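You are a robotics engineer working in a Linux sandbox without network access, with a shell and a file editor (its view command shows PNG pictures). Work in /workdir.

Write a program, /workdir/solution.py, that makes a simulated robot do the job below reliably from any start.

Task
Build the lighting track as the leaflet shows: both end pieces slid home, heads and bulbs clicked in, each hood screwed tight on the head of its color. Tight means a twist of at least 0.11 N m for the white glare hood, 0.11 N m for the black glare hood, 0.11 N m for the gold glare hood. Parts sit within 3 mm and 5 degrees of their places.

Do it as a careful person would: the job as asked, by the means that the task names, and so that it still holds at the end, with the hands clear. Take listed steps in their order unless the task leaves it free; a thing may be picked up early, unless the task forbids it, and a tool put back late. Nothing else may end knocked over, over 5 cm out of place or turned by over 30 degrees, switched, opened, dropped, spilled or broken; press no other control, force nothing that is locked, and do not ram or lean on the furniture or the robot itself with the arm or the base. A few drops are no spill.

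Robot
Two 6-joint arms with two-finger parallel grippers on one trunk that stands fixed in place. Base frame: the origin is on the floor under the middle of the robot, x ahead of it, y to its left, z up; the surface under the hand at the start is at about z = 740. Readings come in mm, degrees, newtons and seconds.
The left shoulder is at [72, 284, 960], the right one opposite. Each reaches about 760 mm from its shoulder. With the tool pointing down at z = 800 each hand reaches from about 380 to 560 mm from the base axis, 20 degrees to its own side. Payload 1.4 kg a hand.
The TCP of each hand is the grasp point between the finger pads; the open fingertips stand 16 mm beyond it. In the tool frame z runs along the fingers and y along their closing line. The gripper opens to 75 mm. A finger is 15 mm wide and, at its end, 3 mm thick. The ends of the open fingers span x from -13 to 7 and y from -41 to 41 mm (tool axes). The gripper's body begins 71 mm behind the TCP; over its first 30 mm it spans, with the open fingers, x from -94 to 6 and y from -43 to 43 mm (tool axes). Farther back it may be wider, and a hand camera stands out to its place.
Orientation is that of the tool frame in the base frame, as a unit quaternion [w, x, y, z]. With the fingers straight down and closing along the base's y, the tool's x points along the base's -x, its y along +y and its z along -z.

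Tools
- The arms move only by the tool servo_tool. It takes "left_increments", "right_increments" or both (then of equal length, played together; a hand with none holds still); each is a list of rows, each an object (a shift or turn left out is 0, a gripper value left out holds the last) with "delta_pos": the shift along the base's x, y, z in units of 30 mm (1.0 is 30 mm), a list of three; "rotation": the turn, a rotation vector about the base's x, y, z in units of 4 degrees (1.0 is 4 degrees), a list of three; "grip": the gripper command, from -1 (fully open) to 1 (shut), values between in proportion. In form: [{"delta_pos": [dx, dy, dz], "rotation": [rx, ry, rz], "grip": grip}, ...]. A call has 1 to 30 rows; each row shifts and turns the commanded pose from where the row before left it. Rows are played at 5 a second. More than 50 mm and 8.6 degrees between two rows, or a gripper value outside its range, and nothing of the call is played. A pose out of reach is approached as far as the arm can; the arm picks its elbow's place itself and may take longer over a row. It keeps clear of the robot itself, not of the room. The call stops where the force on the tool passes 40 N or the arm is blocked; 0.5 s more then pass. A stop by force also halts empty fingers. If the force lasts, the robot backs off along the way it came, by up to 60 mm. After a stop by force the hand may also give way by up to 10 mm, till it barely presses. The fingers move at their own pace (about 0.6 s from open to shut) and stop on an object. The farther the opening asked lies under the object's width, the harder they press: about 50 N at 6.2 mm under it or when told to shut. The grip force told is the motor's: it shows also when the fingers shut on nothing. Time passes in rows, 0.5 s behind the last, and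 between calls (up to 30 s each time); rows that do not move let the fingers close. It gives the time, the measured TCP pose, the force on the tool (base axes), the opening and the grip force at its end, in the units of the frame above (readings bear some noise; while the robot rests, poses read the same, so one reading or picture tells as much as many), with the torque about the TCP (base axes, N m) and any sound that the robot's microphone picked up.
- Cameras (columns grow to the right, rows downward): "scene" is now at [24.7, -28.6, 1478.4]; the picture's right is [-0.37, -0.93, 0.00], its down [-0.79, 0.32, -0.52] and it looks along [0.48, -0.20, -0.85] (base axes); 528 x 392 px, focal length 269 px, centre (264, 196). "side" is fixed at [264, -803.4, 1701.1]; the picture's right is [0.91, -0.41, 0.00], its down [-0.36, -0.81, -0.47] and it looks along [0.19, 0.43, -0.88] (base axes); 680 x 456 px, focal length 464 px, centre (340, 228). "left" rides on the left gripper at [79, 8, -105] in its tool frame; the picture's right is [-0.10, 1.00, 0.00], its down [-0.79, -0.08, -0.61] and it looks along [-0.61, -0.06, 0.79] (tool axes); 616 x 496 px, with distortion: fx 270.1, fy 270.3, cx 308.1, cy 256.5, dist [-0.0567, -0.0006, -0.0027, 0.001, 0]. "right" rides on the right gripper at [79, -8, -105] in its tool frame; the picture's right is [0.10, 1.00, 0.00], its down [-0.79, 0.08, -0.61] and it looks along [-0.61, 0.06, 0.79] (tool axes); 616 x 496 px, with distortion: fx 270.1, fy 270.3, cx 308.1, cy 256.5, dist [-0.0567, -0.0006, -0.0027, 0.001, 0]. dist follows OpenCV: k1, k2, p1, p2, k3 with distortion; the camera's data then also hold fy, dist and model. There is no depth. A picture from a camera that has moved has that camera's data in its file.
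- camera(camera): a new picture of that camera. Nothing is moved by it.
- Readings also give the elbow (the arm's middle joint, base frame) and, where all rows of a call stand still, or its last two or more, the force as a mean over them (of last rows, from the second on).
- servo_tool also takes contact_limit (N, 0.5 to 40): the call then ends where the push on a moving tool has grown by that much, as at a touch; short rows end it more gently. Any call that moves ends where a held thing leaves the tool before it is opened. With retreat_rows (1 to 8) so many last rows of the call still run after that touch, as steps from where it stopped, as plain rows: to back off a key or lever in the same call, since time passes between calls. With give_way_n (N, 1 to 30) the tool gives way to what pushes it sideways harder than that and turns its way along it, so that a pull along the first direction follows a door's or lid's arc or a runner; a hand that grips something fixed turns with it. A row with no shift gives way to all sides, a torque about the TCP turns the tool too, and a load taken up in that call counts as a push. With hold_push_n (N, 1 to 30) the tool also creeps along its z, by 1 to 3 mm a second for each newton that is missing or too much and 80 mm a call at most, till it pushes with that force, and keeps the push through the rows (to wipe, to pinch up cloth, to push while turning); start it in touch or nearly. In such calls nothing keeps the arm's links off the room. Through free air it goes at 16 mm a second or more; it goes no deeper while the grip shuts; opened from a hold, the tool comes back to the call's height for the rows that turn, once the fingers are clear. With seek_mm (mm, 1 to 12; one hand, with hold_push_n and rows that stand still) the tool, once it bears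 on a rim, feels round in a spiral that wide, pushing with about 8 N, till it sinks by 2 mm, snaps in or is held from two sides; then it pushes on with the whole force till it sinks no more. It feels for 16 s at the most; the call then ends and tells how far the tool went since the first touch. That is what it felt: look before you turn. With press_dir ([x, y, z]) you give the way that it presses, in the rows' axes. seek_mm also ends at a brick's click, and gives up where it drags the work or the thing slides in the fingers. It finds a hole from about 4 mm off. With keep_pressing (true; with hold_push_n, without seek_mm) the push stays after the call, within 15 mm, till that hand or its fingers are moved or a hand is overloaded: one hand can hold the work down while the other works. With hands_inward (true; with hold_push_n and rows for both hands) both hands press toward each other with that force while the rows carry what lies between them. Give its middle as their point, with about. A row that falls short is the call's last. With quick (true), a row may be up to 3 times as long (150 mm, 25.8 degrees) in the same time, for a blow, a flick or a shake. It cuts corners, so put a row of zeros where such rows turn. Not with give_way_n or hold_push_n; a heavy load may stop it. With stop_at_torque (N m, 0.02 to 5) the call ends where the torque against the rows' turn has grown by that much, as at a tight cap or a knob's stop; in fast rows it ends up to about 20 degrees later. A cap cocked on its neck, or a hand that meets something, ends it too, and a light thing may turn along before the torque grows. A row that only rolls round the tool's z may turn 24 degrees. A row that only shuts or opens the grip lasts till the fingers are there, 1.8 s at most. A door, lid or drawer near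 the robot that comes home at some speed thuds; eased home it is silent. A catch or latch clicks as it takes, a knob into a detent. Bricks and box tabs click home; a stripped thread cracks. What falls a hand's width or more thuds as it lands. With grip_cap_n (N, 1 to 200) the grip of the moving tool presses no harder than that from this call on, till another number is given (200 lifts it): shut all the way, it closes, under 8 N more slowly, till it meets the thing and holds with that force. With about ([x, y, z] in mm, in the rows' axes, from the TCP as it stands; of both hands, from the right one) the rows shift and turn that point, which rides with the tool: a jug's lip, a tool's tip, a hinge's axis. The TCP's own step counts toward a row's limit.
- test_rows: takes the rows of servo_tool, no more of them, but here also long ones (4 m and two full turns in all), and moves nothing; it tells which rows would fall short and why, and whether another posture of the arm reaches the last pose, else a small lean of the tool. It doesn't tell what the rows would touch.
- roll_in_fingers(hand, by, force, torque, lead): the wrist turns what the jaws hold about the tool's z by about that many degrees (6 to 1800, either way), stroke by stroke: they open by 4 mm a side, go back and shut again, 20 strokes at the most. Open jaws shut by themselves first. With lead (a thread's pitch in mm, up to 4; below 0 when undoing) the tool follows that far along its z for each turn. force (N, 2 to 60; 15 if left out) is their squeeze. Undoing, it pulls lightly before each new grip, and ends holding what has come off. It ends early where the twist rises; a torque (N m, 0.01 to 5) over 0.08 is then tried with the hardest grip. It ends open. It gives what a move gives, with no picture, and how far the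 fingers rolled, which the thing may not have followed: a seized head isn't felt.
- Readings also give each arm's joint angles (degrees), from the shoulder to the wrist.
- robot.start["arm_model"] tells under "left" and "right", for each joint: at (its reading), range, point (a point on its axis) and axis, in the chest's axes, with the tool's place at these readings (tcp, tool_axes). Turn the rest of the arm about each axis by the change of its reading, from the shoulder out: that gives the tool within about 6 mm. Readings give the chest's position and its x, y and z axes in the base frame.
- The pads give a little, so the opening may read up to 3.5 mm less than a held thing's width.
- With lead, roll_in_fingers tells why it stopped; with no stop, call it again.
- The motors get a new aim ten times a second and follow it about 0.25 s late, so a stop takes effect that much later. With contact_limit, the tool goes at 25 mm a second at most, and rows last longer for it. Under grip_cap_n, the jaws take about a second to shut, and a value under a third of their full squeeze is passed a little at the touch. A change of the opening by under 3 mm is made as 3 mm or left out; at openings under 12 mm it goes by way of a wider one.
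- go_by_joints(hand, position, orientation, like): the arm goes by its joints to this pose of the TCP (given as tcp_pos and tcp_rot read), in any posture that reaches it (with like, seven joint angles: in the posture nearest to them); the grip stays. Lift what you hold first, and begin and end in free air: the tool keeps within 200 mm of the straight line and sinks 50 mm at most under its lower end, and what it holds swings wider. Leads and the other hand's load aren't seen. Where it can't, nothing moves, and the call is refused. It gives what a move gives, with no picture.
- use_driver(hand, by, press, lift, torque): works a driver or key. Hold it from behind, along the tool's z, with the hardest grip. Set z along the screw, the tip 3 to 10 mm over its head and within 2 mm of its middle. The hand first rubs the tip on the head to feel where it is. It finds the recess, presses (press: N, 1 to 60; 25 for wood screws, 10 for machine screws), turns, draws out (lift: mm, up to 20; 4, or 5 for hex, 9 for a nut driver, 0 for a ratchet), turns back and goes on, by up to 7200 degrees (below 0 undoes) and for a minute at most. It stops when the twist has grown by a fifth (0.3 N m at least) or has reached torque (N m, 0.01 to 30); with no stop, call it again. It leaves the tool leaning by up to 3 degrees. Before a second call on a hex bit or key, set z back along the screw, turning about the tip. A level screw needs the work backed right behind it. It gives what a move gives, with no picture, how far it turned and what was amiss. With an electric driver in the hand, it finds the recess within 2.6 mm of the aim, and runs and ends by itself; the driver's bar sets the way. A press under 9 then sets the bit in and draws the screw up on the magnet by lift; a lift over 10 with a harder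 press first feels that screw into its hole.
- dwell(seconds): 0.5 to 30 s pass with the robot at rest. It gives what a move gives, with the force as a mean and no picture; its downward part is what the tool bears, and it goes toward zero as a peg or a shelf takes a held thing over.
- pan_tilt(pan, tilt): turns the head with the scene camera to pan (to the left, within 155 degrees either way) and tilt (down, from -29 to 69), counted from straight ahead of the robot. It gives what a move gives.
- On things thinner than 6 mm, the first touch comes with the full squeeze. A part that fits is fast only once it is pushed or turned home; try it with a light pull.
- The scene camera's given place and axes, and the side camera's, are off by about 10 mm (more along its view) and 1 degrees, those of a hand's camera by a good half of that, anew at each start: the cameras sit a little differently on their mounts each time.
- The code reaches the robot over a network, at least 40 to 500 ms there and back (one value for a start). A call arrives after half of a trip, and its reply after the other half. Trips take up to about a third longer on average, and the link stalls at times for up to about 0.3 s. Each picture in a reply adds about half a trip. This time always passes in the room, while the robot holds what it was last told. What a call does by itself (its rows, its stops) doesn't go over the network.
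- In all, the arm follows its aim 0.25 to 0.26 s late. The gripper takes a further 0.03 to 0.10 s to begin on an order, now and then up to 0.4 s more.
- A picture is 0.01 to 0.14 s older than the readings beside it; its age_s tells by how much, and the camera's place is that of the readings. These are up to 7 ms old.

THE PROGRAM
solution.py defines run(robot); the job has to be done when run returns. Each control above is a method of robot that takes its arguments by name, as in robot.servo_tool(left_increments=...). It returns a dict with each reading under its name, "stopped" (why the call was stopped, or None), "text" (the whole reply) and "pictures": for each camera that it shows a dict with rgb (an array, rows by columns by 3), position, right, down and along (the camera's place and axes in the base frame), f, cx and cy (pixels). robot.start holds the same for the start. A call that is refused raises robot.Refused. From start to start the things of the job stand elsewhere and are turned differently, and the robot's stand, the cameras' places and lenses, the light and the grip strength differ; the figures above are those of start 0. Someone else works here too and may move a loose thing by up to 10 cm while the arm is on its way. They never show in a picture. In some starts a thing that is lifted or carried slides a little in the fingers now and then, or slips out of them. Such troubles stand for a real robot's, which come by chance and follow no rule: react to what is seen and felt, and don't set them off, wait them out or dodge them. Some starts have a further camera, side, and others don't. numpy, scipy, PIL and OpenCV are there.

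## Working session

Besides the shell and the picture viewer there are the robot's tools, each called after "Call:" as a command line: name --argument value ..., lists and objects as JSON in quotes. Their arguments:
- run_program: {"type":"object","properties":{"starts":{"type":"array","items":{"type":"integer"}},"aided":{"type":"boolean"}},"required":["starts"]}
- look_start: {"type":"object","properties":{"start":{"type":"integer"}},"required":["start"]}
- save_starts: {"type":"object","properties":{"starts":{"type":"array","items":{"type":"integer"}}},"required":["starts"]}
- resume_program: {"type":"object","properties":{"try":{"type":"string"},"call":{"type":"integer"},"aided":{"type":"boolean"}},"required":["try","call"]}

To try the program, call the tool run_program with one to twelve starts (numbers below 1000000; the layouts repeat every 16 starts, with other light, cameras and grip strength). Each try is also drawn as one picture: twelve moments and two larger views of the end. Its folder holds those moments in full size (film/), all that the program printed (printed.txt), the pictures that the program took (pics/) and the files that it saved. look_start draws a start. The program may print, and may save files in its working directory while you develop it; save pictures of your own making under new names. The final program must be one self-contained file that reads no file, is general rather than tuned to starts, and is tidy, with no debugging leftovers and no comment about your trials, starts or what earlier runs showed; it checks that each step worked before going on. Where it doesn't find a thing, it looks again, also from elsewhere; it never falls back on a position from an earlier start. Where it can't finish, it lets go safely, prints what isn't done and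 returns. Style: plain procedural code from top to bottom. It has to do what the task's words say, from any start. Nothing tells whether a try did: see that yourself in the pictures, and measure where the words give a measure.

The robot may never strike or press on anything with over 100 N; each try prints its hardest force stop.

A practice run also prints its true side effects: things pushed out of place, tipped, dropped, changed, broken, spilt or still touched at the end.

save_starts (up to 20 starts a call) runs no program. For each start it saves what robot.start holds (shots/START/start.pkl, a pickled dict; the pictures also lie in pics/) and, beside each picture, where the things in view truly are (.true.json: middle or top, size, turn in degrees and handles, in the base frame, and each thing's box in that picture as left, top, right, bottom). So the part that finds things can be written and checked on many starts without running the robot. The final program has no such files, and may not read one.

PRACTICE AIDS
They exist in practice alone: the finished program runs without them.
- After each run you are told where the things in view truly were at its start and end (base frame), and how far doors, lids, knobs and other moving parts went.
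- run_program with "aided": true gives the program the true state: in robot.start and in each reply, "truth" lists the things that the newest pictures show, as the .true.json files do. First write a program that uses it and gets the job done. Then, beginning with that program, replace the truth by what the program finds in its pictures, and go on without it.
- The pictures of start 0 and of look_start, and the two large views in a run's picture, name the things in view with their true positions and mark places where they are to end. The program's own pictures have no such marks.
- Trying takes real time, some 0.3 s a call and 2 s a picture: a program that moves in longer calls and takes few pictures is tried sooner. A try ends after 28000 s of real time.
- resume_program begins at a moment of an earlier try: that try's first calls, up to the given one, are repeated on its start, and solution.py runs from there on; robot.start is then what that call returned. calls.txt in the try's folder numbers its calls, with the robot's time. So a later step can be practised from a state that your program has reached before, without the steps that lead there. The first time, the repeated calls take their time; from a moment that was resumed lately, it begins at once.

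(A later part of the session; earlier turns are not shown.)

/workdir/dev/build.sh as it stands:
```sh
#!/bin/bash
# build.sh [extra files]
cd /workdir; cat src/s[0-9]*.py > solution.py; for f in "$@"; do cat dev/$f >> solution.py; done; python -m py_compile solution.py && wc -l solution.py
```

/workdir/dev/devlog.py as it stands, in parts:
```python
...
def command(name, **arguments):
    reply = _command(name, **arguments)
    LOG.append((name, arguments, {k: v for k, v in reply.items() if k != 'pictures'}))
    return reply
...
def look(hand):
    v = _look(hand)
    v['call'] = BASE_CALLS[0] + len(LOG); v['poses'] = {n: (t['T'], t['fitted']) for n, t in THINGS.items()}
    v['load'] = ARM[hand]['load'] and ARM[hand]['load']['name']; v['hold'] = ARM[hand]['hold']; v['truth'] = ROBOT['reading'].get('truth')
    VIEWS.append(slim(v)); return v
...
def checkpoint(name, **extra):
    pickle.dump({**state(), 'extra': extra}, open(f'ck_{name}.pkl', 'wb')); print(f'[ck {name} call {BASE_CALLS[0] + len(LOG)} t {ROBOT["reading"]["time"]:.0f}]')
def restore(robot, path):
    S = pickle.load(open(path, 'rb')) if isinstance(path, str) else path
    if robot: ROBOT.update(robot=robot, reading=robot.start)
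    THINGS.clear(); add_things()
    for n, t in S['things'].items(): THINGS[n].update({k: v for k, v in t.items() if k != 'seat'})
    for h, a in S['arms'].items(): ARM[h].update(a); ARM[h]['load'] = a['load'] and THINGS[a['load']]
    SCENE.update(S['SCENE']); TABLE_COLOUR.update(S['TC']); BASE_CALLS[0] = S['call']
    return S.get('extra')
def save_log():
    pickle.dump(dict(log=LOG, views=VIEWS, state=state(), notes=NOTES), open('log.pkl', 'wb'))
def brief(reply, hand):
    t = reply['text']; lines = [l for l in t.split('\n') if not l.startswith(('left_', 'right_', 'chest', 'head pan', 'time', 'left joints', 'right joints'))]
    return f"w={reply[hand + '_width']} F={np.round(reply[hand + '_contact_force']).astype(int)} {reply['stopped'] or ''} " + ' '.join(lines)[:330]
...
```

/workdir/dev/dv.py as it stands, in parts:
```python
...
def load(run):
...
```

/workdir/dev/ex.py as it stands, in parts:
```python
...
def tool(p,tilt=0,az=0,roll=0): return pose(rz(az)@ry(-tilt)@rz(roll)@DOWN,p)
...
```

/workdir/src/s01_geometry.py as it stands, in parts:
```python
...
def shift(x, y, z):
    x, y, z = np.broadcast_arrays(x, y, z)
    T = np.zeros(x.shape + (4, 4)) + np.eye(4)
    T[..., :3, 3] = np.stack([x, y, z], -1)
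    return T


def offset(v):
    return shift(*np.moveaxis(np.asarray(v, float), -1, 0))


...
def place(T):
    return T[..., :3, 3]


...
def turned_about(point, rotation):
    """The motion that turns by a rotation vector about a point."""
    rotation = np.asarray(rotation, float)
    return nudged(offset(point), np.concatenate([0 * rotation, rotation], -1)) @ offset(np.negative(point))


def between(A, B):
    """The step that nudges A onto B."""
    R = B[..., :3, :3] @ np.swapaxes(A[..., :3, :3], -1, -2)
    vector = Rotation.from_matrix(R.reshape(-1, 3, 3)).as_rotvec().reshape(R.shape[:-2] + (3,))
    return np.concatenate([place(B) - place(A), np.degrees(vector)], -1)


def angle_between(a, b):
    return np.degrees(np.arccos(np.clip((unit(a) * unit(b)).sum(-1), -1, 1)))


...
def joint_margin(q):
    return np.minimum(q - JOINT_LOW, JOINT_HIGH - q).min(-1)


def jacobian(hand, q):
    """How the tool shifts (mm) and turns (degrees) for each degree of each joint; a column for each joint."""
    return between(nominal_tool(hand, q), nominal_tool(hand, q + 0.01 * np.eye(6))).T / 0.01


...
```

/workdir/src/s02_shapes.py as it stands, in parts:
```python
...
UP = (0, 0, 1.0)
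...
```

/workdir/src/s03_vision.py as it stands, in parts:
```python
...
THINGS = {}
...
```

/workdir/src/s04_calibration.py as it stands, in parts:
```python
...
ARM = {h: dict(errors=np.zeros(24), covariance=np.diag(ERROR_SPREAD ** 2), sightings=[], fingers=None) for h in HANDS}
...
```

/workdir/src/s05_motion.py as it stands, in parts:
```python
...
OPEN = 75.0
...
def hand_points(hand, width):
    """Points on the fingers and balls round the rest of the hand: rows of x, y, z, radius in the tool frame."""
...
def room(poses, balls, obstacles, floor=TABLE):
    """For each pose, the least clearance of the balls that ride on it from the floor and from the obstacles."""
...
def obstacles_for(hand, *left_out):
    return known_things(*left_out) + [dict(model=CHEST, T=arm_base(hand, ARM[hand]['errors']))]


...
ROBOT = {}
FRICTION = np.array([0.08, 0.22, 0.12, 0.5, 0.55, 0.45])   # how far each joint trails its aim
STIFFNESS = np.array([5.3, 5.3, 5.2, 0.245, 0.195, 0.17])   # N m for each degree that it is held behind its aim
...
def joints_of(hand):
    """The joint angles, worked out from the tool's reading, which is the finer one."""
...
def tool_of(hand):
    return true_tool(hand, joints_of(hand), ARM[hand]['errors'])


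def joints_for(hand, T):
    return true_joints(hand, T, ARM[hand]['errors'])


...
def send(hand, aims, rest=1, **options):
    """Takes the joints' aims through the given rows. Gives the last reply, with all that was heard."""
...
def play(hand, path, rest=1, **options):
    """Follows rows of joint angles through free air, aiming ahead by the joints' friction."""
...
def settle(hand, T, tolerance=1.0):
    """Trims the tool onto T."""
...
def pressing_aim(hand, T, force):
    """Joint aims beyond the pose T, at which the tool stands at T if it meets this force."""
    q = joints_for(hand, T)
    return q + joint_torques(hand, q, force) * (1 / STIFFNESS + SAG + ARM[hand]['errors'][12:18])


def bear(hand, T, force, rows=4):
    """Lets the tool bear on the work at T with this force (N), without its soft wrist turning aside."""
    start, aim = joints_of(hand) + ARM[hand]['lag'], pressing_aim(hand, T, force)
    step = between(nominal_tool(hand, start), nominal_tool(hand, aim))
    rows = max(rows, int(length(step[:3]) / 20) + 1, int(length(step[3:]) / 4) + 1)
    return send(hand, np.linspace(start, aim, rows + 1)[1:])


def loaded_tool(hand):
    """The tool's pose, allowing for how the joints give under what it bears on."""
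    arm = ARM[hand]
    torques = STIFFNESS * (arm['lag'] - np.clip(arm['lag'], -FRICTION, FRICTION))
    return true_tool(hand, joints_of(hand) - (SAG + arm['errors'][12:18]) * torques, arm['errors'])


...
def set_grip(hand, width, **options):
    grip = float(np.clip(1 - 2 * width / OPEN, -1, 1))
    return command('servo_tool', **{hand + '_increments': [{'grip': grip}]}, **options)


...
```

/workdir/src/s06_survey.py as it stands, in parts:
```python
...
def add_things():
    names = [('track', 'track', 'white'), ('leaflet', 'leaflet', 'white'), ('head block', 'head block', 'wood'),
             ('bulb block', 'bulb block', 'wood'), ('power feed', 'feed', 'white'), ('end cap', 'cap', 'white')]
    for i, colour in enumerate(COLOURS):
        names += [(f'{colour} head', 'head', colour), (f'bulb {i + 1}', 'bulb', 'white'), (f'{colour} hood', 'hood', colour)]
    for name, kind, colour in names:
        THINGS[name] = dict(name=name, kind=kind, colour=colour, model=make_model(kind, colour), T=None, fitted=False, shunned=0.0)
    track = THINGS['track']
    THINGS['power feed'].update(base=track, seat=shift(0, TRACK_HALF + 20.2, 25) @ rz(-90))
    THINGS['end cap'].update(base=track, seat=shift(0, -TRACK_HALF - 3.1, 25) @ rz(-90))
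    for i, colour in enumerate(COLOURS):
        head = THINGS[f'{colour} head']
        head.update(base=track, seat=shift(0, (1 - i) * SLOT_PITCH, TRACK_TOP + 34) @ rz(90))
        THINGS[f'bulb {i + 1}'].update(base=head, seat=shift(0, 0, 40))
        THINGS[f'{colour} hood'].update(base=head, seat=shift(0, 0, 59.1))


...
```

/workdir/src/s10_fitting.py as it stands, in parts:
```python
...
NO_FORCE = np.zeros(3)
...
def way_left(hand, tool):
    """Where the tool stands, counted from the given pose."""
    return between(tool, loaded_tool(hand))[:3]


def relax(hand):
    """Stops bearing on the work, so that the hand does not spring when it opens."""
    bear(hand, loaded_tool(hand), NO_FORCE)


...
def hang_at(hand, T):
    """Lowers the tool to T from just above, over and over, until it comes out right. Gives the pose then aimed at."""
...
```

Call:
resume_program --try "014_start10" --call 180 --aided true

```text
start 10: the program ran to its end; ended at 969 s after 270 calls; force stops 0; side effects: tk hood0 is still touched; picture: runs/020_start10/film.png
truly, at the start (base frame, mm): power feed middle [220.0, 436.0, 753.0], turned 8.0 degrees; end cap middle [356.0, -64.0, 753.0], turned -49.0 degrees; white track head middle [330.0, 218.0, 766.0], turned -150.0 degrees; black track head middle [595.0, 501.0, 766.0], turned -21.0 degrees; gold track head middle [353.0, 705.0, 766.0], turned -137.0 degrees; spot bulb middle [597.0, 220.0, 765.0], turned -138.0 degrees; spot bulb middle [502.0, 358.0, 765.0], turned -91.0 degrees; spot bulb middle [213.0, 185.0, 765.0], turned -154.0 degrees; white glare hood middle [532.0, -187.0, 763.0], turned 55.0 degrees; black glare hood middle [607.0, -69.0, 763.0], turned 66.0 degrees; gold glare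 hood middle [342.0, -214.0, 763.0], turned 120.0 degrees; bulb block middle [540.0, 206.0, 751.0], turned -87.0 degrees; head block middle [511.0, 540.0, 751.0], turned -90.0 degrees
truly, at the end (base frame, mm): power feed middle [411.0, 480.0, 765.0], turned -90.0 degrees; end cap middle [412.0, 77.0, 765.0], turned -90.0 degrees; white track head middle [411.0, 381.0, 806.0], turned 90.0 degrees; black track head middle [411.0, 271.0, 805.0], turned 90.0 degrees; gold track head middle [411.0, 160.0, 806.0], turned 91.0 degrees; spot bulb middle [411.0, 160.0, 844.0], turned 63.0 degrees; spot bulb middle [411.0, 271.0, 844.0], turned 179.0 degrees; spot bulb middle [411.0, 381.0, 844.0], turned -154.0 degrees; white glare hood middle [411.0, 380.0, 901.0], turned 174.0 degrees; black glare hood middle [607.0, -69.0, 763.0], turned 66.0 degrees; gold glare hood middle [342.0, -214.0, 763.0], turned 120.0 degrees; head block middle [511.0, 540.0, 751.0], turned -90.0 degrees; bulb block middle [540.0, 206.0, 751.0], turned -87.0 degrees; leaflet middle [788.0, 223.0, 873.0], turned -92.0 degrees
  h h h h h t t p p p p 3N(0.4,0.9,3.6) 3N(1.0,0.3,3.2) 6N(0.6,0.9,2.6) 9N(0.7,-0.2,-1.1)snap
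  seat [-0.5  0.5  0.1  0.6  0.3  0.2] [0.6 0.8]
black head left 7.5 True
 hold 0.78 [-3.9 -0.3 -3.1  0.2  1.6 -0.3] 57.7
black head left 1.4 False
 hold 0.83 [-0.5  0.2  0.5 -0.9  0.2 -0.3] 57.4
[ck blackhead call 244 t 532]
  h h h t t p p p p 3N(0.0,0.4,3.8) 6N(0.5,0.1,3.2) 9N(0.7,-1.2,1.0) 9N(0.5,-1.2,-0.0)snap
  seat [ 0.5  0.2 -1.6 -0.  -0.8  0. ] [0.7 0.9]
gold head left 2.8 False
 hold 0.82 [-1.3 -0.2 -2.7 -0.3  0.4 -0.2] 57.4
[ck goldhead call 281 t 614]
  h h t t p p p p p p p p 3N(0.1,-1.0,4.1) 3N(0.2,-0.3,3.7) 6N(1.9,0.0,3.5) 9N(1.4,-1.0,3.0) 12N(1.1,0.1,2.9) 15N(0.6,0.9,2.1) 18N(-1.4,-0.5,-0.3) 18N(0.1,0.8,0.1)snap
  seat [-0.8  0.3  0.7 -0.9 -1.4  0.2] [0.8 0.9]
bulb 1 left 0.0 False
 hold 0.81 [-0.8  0.1 -0.3 -0.  -1.  -0.2] 48.4
[ck bulb1 call 318 t 689]
  h h h h p p p p p p p p 3N(0.9,-0.3,14.2) 3N(0.7,-0.4,10.8) 3N(1.3,-0.4,7.0) 3N(-0.7,0.3,1.8) 3N(1.0,0.1,-0.1) 6N(1.1,0.6,-0.7) 9N(1.1,0.2,-0.8) 12N(0.6,-0.0,-2.1)snap
  seat [-0.9  0.5 -0.5  0.3  1.3  0. ] [0.8 0. ]
bulb 2 left 0.0 False
 hold 0.78 [-0.2  0.2 -0.8 -0.5 -0.4  0.1] 48.4
[ck bulb2 call 356 t 768]
  h h h h p p p p p p p p p 3N(-1.3,-1.3,12.2) 3N(0.1,-1.0,8.3) 3N(-0.4,-0.1,5.0) 3N(0.2,0.5,0.8) 3N(1.8,0.2,1.1) 6N(1.0,1.1,-0.1) 9N(0.3,0.7,-0.2) 12N(1.2,1.0,0.1) 15N(1.7,1.4,-0.5)snap
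  seat [ 0.3  1.1 -1.1  0.6 -0.3 -0. ] [0.9 0.8]
bulb 3 left 0.1 False
 hold 0.95 [ 0.5 -0.4  2.7  1.1  0.1  0.2] 48.4
[ck bulb3 call 405 t 872]
  h h h p p p p p p p p 3N(-3.4,1.8,10.3) 3N(-1.7,0.9,6.3) 3N(-1.6,0.5,1.6) 3N(0.2,-0.9,0.7) 6N(0.7,-0.9,-0.1) 9N(-0.3,-1.5,-0.5) 12N(1.3,-2.7,0.4) 15N(1.6,-1.9,-0.2)snap
  seat [ 0.2 -0.1 -1.  -0.1 -0.1 -0. ] [0.9 0.8]
white hood left 2.5 False
 hold 0.84 [-0.7 -0.  -0.   0.2  0.8  0.3] 56.8
[ck whitehood call 450 t 968]
```

```bash
cd /workdir; sed -i "s/seat=shift(0, 0, 40))/seat=shift(0, 0, 39))/" src/s06_survey.py
cat > dev/e11.py <<'E'
def tr(name):
    c = [t for t in ROBOT['reading'].get('truth') or [] if t['name'] == name]
    return {k: v for k, v in c[0].items() if k not in ('name', 'box', 'size')} if c else None
def run(robot):
    X = restore(robot, '/workdir/runs/020_start10/ck_whitehood.pkl'); hand, tool, home = X['hand'], X['tool'], X['home']
    try:
        th = THINGS['white hood']; print('lean', angle_between(tool[:3, 2], [0, 0, -1]), joints_of(hand)); look(hand)
        aimed = hang_at(hand, shift(0, 0, 30.5) @ tool)
        bear(hand, shift(0, 0, -3.5) @ aimed, NO_FORCE); print(way_left(hand, tool)); height = 27; trim = np.zeros(3)
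        for k in range(9):
            r = bear(hand, offset(trim + [0, 0, height - 3]) @ tool, [0, 0, -4]); m = between(tool, loaded_tool(hand)); print(k, m, brief(r, hand))
            if height - m[2] < 0.7 and k > 1: break
            height = m[2]; trim = trim - 0.5 * m[:3] * [1, 1, 0]
        look(hand); command('dwell', seconds=0.5); print(tr('white glare hood')); checkpoint('onbulb', tool=tool, home=home, hand=hand)
    finally:
        save_log()
E
dev/build.sh devlog.py e11.py
```

```text
1869 solution.py
```

Call:
resume_program --try "020_start10" --call 450 --aided true

```text
start 10: the program ran to its end; ended at 1011 s after 22 calls; force stops 0; side effects: tk hood0 is still touched; picture: runs/021_start10/film.png
truly, at the start (base frame, mm): power feed middle [220.0, 436.0, 753.0], turned 8.0 degrees; end cap middle [356.0, -64.0, 753.0], turned -49.0 degrees; white track head middle [330.0, 218.0, 766.0], turned -150.0 degrees; black track head middle [595.0, 501.0, 766.0], turned -21.0 degrees; gold track head middle [353.0, 705.0, 766.0], turned -137.0 degrees; spot bulb middle [597.0, 220.0, 765.0], turned -138.0 degrees; spot bulb middle [502.0, 358.0, 765.0], turned -91.0 degrees; spot bulb middle [213.0, 185.0, 765.0], turned -154.0 degrees; white glare hood middle [532.0, -187.0, 763.0], turned 55.0 degrees; black glare hood middle [607.0, -69.0, 763.0], turned 66.0 degrees; gold glare hood middle [342.0, -214.0, 763.0], turned 120.0 degrees; bulb block middle [540.0, 206.0, 751.0], turned -87.0 degrees; head block middle [511.0, 540.0, 751.0], turned -90.0 degrees
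truly, at the end (base frame, mm): power feed middle [411.0, 480.0, 765.0], turned -90.0 degrees; end cap middle [412.0, 77.0, 765.0], turned -90.0 degrees; white track head middle [411.0, 381.0, 805.0], turned 90.0 degrees; black track head middle [411.0, 271.0, 805.0], turned 90.0 degrees; gold track head middle [411.0, 160.0, 806.0], turned 91.0 degrees; spot bulb middle [411.0, 160.0, 844.0], turned 63.0 degrees; spot bulb middle [411.0, 271.0, 844.0], turned 179.0 degrees; spot bulb middle [411.0, 381.0, 844.0], turned -154.0 degrees; white glare hood middle [411.0, 381.0, 870.0], turned 174.0 degrees; black glare hood middle [607.0, -69.0, 763.0], turned 66.0 degrees; gold glare hood middle [342.0, -214.0, 763.0], turned 120.0 degrees; head block middle [511.0, 540.0, 751.0], turned -90.0 degrees; bulb block middle [540.0, 206.0, 751.0], turned -87.0 degrees; leaflet middle [788.0, 223.0, 873.0], turned -92.0 degrees
lean 49.914787940361975 [  2.9   2.4 126.4  21.3 135.   55.8]
  hang [-1.2 -0.4  0.2  0.2  0.5 -0.2]
  hang [-0.1  0.2 -1.3 -0.   0.2 -0. ]
  hang [-0.1 -0.8 -0.3 -0.   0.  -0. ]
  hang [ 0.7  0.1  0.2 -0.  -0.1  0.2]
  hang [-1.2  0.1 -0.7 -0.1  0.   0. ]
  hang [-0.   0.  -0.4 -0.  -0.3  0. ]
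[ 0.1 -0.2 26. ]
0 [-0.8 -0.5 20.5 -0.3  0.4 -0. ] w=56.8 F=[0 1 1]  
1 [-0.2 -0.3 15.7 -0.6  0.3  0.1] w=56.8 F=[1 0 2]  
2 [-1.1 -0.2 10.2 -0.6  0.3  0. ] w=56.8 F=[2 1 3]  
3 [ 0.   0.7  7.3  0.1 -0.   0.2] w=56.8 F=[ 0 -2  9]  
4 [-0.3  1.3  4.4  0.5 -0.   0.2] w=56.8 F=[-1 -1  7]  
5 [ 0.3  0.9  4.1  0.6 -0.2  0.1] w=56.8 F=[-2 -2 12]  
{'centre': [411.0, 381.0, 870.0], 'yaw': 174.0, 'tilt': 0, 'foot_top_z': [847.0, 893.0]}
[ck onbulb call 472 t 1011]
```

```bash
cd /workdir; cat > dev/e11.py <<'E'
def tr(name):
    c = [t for t in ROBOT['reading'].get('truth') or [] if t['name'] == name]
    return (c[0]['centre'][2], c[0]['yaw'], c[0]['tilt']) if c else None
def bear_along(hand, poses, force):
    aims = np.array([pressing_aim(hand, T, force) for T in poses])
    ahead = FRICTION * np.clip(np.diff(aims, axis=0) / 0.3, -1, 1)
    return send(hand, aims[1:] + ahead)
def twist(hand, sense):
    q = joints_of(hand); lag = ARM[hand]['lag']
    J = jacobian(hand, q); d = np.linalg.solve(J, [0, 0, 0, 0, 0, -1.0])
    return (STIFFNESS * lag) @ d, (STIFFNESS * (lag - FRICTION * np.sign(d))) @ d
def run(robot):
    X = restore(robot, '/workdir/runs/021_start10/ck_onbulb.pkl'); hand, tool, home = X['hand'], X['tool'], X['home']
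    try:
        th = THINGS['white hood']; axis = place(tool @ ARM[hand]['hold']); look(hand)
        angles = np.arange(-180, 181, 5.0)
        tools = turned_about(axis, angles[:, None] * UP) @ tool
        ok = (joint_margin(joints_for(hand, tools)) > 6) & (room(tools, hand_points(hand, OPEN), obstacles_for(hand, th)) > 3)
        i = j = 36
        while i > 0 and ok[i - 1]: i -= 1
        while j < 72 and ok[j + 1]: j += 1
        lo, hi = max(angles[i], -60), min(angles[j], 30); print('range', angles[i], angles[j])
        at = lambda a, h: shift(0, 0, h) @ turned_about(axis, np.multiply.outer(a, UP)) @ tool
        a = 0; h = 4.1
        for stroke in range(9):
            while a > lo:
                b = max(a - 30, lo)
                r = bear_along(hand, at(np.linspace(a, b, int((a - b) / 4) + 2), h - 0.5), [0, 0, -4]); a = b
                m = between(at(a, 0), loaded_tool(hand)); h = m[2]
                print(stroke, int(a), m, tr('white glare hood'), np.round(r[hand + '_ft_torque'], 2).tolist(), np.round(twist(hand, -1), 2).tolist(), r['heard'], r['stopped'] or '')
            if 'crack' in r['heard']: break
            relax(hand); ARM[hand]['load'] = None; set_grip(hand, OPEN)
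            play(hand, joints_for(hand, at(np.linspace(a, hi, int((hi - a) / 7) + 2)[1:], h))); a = hi
            settle(hand, at(a, h), 1.5); set_grip(hand, 0)
        look(hand)
    finally:
        save_log()
E
dev/build.sh devlog.py e11.py
```

```text
1890 solution.py
```

Call:
resume_program --try "021_start10" --call 472 --aided true

```text
start 10: the program ran to its end; ended at 1170 s after 68 calls; force stops 0; side effects: tk hood0 is still touched; picture: runs/022_start10/film.png
truly, at the start (base frame, mm): power feed middle [220.0, 436.0, 753.0], turned 8.0 degrees; end cap middle [356.0, -64.0, 753.0], turned -49.0 degrees; white track head middle [330.0, 218.0, 766.0], turned -150.0 degrees; black track head middle [595.0, 501.0, 766.0], turned -21.0 degrees; gold track head middle [353.0, 705.0, 766.0], turned -137.0 degrees; spot bulb middle [597.0, 220.0, 765.0], turned -138.0 degrees; spot bulb middle [502.0, 358.0, 765.0], turned -91.0 degrees; spot bulb middle [213.0, 185.0, 765.0], turned -154.0 degrees; white glare hood middle [532.0, -187.0, 763.0], turned 55.0 degrees; black glare hood middle [607.0, -69.0, 763.0], turned 66.0 degrees; gold glare hood middle [342.0, -214.0, 763.0], turned 120.0 degrees; bulb block middle [540.0, 206.0, 751.0], turned -87.0 degrees; head block middle [511.0, 540.0, 751.0], turned -90.0 degrees
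truly, at the end (base frame, mm): power feed middle [411.0, 480.0, 765.0], turned -90.0 degrees; end cap middle [412.0, 77.0, 765.0], turned -90.0 degrees; white track head middle [411.0, 380.0, 806.0], turned 90.0 degrees; black track head middle [411.0, 271.0, 805.0], turned 90.0 degrees; gold track head middle [411.0, 160.0, 806.0], turned 91.0 degrees; spot bulb middle [411.0, 160.0, 844.0], turned 63.0 degrees; spot bulb middle [411.0, 271.0, 844.0], turned 179.0 degrees; spot bulb middle [410.0, 380.0, 844.0], turned -154.0 degrees; white glare hood middle [410.0, 380.0, 867.0], turned -97.0 degrees; black glare hood middle [607.0, -69.0, 763.0], turned 66.0 degrees; gold glare hood middle [342.0, -214.0, 763.0], turned 120.0 degrees; head block middle [511.0, 540.0, 751.0], turned -90.0 degrees; bulb block middle [540.0, 206.0, 751.0], turned -87.0 degrees; leaflet middle [788.0, 223.0, 873.0], turned -92.0 degrees
range -135.0 15.0
0 -30 [ 0.1  1.7  4.   0.5 -0.5  0.3] (870.0, 144.0, 0) [-0.07, 0.29, 0.09] [0.12, -0.64]  
0 -60 [ 1.   1.7  4.7 -0.3 -0.6  0.6] (870.0, 115.0, 1) [0.07, 0.06, 0.1] [0.02, -0.6]  
1 -15 [ 0.3  2.   6.1  0.6 -0.5  1.1] (869.0, 90.0, 0) [-0.03, 0.11, 0.09] [1.56, 0.47]  
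1 -45 [-0.1  1.6  5.7  0.4 -0.4  0.9] (869.0, 60.0, 0) [0.09, -0.2, 0.09] [0.88, 0.44]  
1 -60 [-1.5  1.1  4.7  0.5 -0.6  0.9] (869.0, 45.0, 0) [0.04, -0.21, 0.06] [2.01, 1.41]  
2 -15 [-1.6  1.4  4.3  0.5 -0.5  1.3] (869.0, 17.0, 1) [-0.01, 0.09, 0.12] [0.88, -0.21]  
2 -45 [-1.4  1.6  3.6  0.3 -0.6  0.8] (869.0, -13.0, 1) [-0.05, 0.29, 0.08] [0.3, -0.14]  
2 -60 [-2.1  1.5  3.   0.2 -0.8  0.8] (869.0, -28.0, 1) [0.09, 0.08, 0.04] [1.5, 0.89]  
3 -15 [0.2 1.7 4.1 0.8 0.3 0.3] (869.0, -56.0, 1) [0.04, 0.04, 0.11] [2.16, 1.09]  
3 -45 [0.  2.1 4.2 0.9 0.4 0.6] (869.0, -86.0, 1) [-0.02, 0.1, 0.12] [1.42, 0.97]  
3 -60 [-0.8  2.   3.   0.8 -0.   0.1] (869.0, -102.0, 1) [0.13, 0.02, 0.07] [0.69, 0.09]  
4 -15 [-2.3  2.5  2.8  0.8 -0.2  0.9] (869.0, -126.0, 1) [-0.03, 0.11, 0.07] [-0.2, -1.28]  
4 -45 [-1.5  2.4  2.3  1.  -0.4  1.2] (869.0, -156.0, 1) [-0.06, 0.22, 0.06] [1.11, 0.66]  
4 -60 [-2.6  2.2  1.   0.6 -0.9  1.2] (869.0, -171.0, 1) [0.03, -0.04, 0.12] [2.06, 1.47]  
5 -15 [-0.4  2.5  0.5  1.1 -0.2  0.4] (868.0, 160.0, 1) [0.02, 0.13, 0.07] [0.54, -0.53]  
5 -45 [ 0.5  2.1  0.6  0.7 -0.4  0.3] (868.0, 130.0, 1) [0.03, 0.06, 0.1] [0.42, -0.01]  
5 -60 [ 1.3  2.5  0.6  0.3 -0.4  0.4] (868.0, 116.0, 1) [0.03, -0.07, 0.1] [0.25, -0.35]  
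6 -15 [ 0.5  1.9  0.9  0.4 -0.4  1. ] (868.0, 90.0, 1) [0.12, -0.13, 0.09] [1.64, 0.56]  
6 -45 [ 0.8  2.4  0.7  0.4 -0.3  0.4] (868.0, 59.0, 1) [0.1, 0.03, 0.14] [0.01, -0.41]  
6 -60 [ 0.6  2.3  0.   0.3 -0.2  0.8] (868.0, 44.0, 1) [0.01, 0.11, 0.08] [0.65, 0.05]  
7 -15 [-1.1  1.9 -1.2  0.7 -0.5  0.5] (868.0, 20.0, 1) [-0.16, 0.19, 0.11] [-0.6, -1.66]  
7 -45 [ 1.8  2.4 -1.5  0.4 -0.7  0.6] (868.0, -10.0, 0) [-0.01, 0.29, 0.09] [0.43, 0.0]  
7 -60 [ 1.8  1.9 -1.4  0.3 -0.6  0. ] (868.0, -26.0, 1) [0.13, 0.08, 0.09] [0.11, -0.5]  
8 -15 [-1.4  1.7 -2.4  0.5 -0.1  0.3] (867.0, -53.0, 1) [-0.05, 0.11, 0.09] [0.05, -1.01]  
8 -45 [-1.4  1.6 -2.7  0.5 -0.5  0.5] (867.0, -83.0, 1) [0.0, 0.22, 0.12] [0.24, -0.19]  
8 -60 [-0.9  1.4 -3.2  0.1 -0.7  0.6] (867.0, -97.0, 0) [0.02, 0.2, 0.09] [0.98, 0.37]
```

```bash
cd /workdir; tail -3 runs/022_start10/calls.txt | cut -c1-200
python - <<'E'
s=open('/workdir/dev/e11.py').read()
a=s.index('def run')
s=s[:a]+'''def run(robot):
    X = restore(robot, '/workdir/runs/021_start10/ck_onbulb.pkl'); hand, tool, home = X['hand'], X['tool'], X['home']
    axis = place(tool @ ARM[hand]['hold']); restore(robot, pickle.load(open('/workdir/runs/022_start10/log.pkl', 'rb'))['state'])
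    try:
        look(hand); lo, hi = -120, 15
        at = lambda a, h: shift(0, 0, h) @ turned_about(axis, np.multiply.outer(a, UP)) @ tool
        a = 15; h = -3; top = 0; heard = ''
        for stroke in range(12):
            out = []; command('dwell', seconds=0.5); checkpoint(f's{stroke}', tool=tool, home=home, hand=hand, axis=axis)
            while a > lo:
                b = max(a - (27 if top < .17 else 4), lo)
                r = bear_along(hand, at(np.linspace(a, b, int((a - b) / 4) + 2), h), [0, 0, -2]); a = b
                m = between(at(a, h), tool_of(hand)); top = max(top, r[hand + '_ft_torque'][2]); heard += r['heard']
                out.append(f"{a:.0f}:{tr('white glare hood')[1]:.0f}|{r[hand + '_ft_torque'][2]:.2f}|{m[5]:.1f}{r['heard']}{r['stopped'] or ''}")
                if heard or r['stopped'] or top > 1.2: break
            print(stroke, tr('white glare hood')[0], ' '.join(out))
            if heard or top > 1.2: break
            relax(hand); set_grip(hand, OPEN); h = 1.5
            play(hand, joints_for(hand, at(np.linspace(a, hi, int((hi - a) / 7) + 2)[1:], h))); a = hi
            settle(hand, at(a, h), 1.5); set_grip(hand, 0)
        look(hand)
    finally:
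        save_log()
'''
open('/workdir/dev/e11.py','w').write(s)
E
dev/build.sh devlog.py e11.py
```

```text
538 1166.7 s servo_tool
539 1168.7 s servo_tool
540 1169.2 s camera
1887 solution.py
```

Call:
resume_program --try "022_start10" --call 540 --aided true

```text
start 10: the program ran to its end; ended at 1272 s after 44 calls; force stops 0; side effects: tk hood0 is still touched; picture: runs/023_start10/film.png
truly, at the start (base frame, mm): power feed middle [220.0, 436.0, 753.0], turned 8.0 degrees; end cap middle [356.0, -64.0, 753.0], turned -49.0 degrees; white track head middle [330.0, 218.0, 766.0], turned -150.0 degrees; black track head middle [595.0, 501.0, 766.0], turned -21.0 degrees; gold track head middle [353.0, 705.0, 766.0], turned -137.0 degrees; spot bulb middle [597.0, 220.0, 765.0], turned -138.0 degrees; spot bulb middle [502.0, 358.0, 765.0], turned -91.0 degrees; spot bulb middle [213.0, 185.0, 765.0], turned -154.0 degrees; white glare hood middle [532.0, -187.0, 763.0], turned 55.0 degrees; black glare hood middle [607.0, -69.0, 763.0], turned 66.0 degrees; gold glare hood middle [342.0, -214.0, 763.0], turned 120.0 degrees; bulb block middle [540.0, 206.0, 751.0], turned -87.0 degrees; head block middle [511.0, 540.0, 751.0], turned -90.0 degrees
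truly, at the end (base frame, mm): power feed middle [411.0, 480.0, 765.0], turned -90.0 degrees; end cap middle [412.0, 77.0, 765.0], turned -90.0 degrees; white track head middle [411.0, 381.0, 806.0], turned 89.0 degrees; black track head middle [411.0, 271.0, 805.0], turned 90.0 degrees; gold track head middle [411.0, 160.0, 806.0], turned 91.0 degrees; spot bulb middle [411.0, 160.0, 844.0], turned 63.0 degrees; spot bulb middle [411.0, 271.0, 844.0], turned 179.0 degrees; spot bulb middle [411.0, 383.0, 844.0], turned -155.0 degrees; white glare hood middle [411.0, 383.0, 866.0], turned 173.0 degrees; black glare hood middle [607.0, -69.0, 763.0], turned 66.0 degrees; gold glare hood middle [342.0, -214.0, 763.0], turned 120.0 degrees; head block middle [511.0, 540.0, 751.0], turned -90.0 degrees; bulb block middle [540.0, 206.0, 751.0], turned -87.0 degrees; leaflet middle [788.0, 223.0, 873.0], turned -92.0 degrees
[ck s0 call 542 t 1172]
0 867.0 -12:-124|0.09|0.3 -39:-150|0.07|0.3 -66:-177|0.11|0.5 -93:156|0.09|0.7 -120:128|0.07|0.1
[ck s1 call 553 t 1199]
1 866.0 -12:117|0.08|0.6 -39:90|0.09|0.4 -66:63|0.09|0.9 -93:36|0.14|0.8 -120:9|0.07|0.4
[ck s2 call 565 t 1229]
2 866.0 -12:2|0.08|0.1 -39:-25|0.10|0.4 -66:-51|0.09|0.6 -93:-78|0.06|1.0 -120:-105|0.08|0.4
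[ck s3 call 575 t 1255]
3 866.0 -12:-121|0.08|0.4 -39:-148|0.12|0.4 -66:-173|0.21|1.1 -70:-177|0.24|1.2 -74:179|0.32|1.3 -78:175|0.26|1.3 -82:173|0.58|2.0 -86:173|1.26|3.6
```

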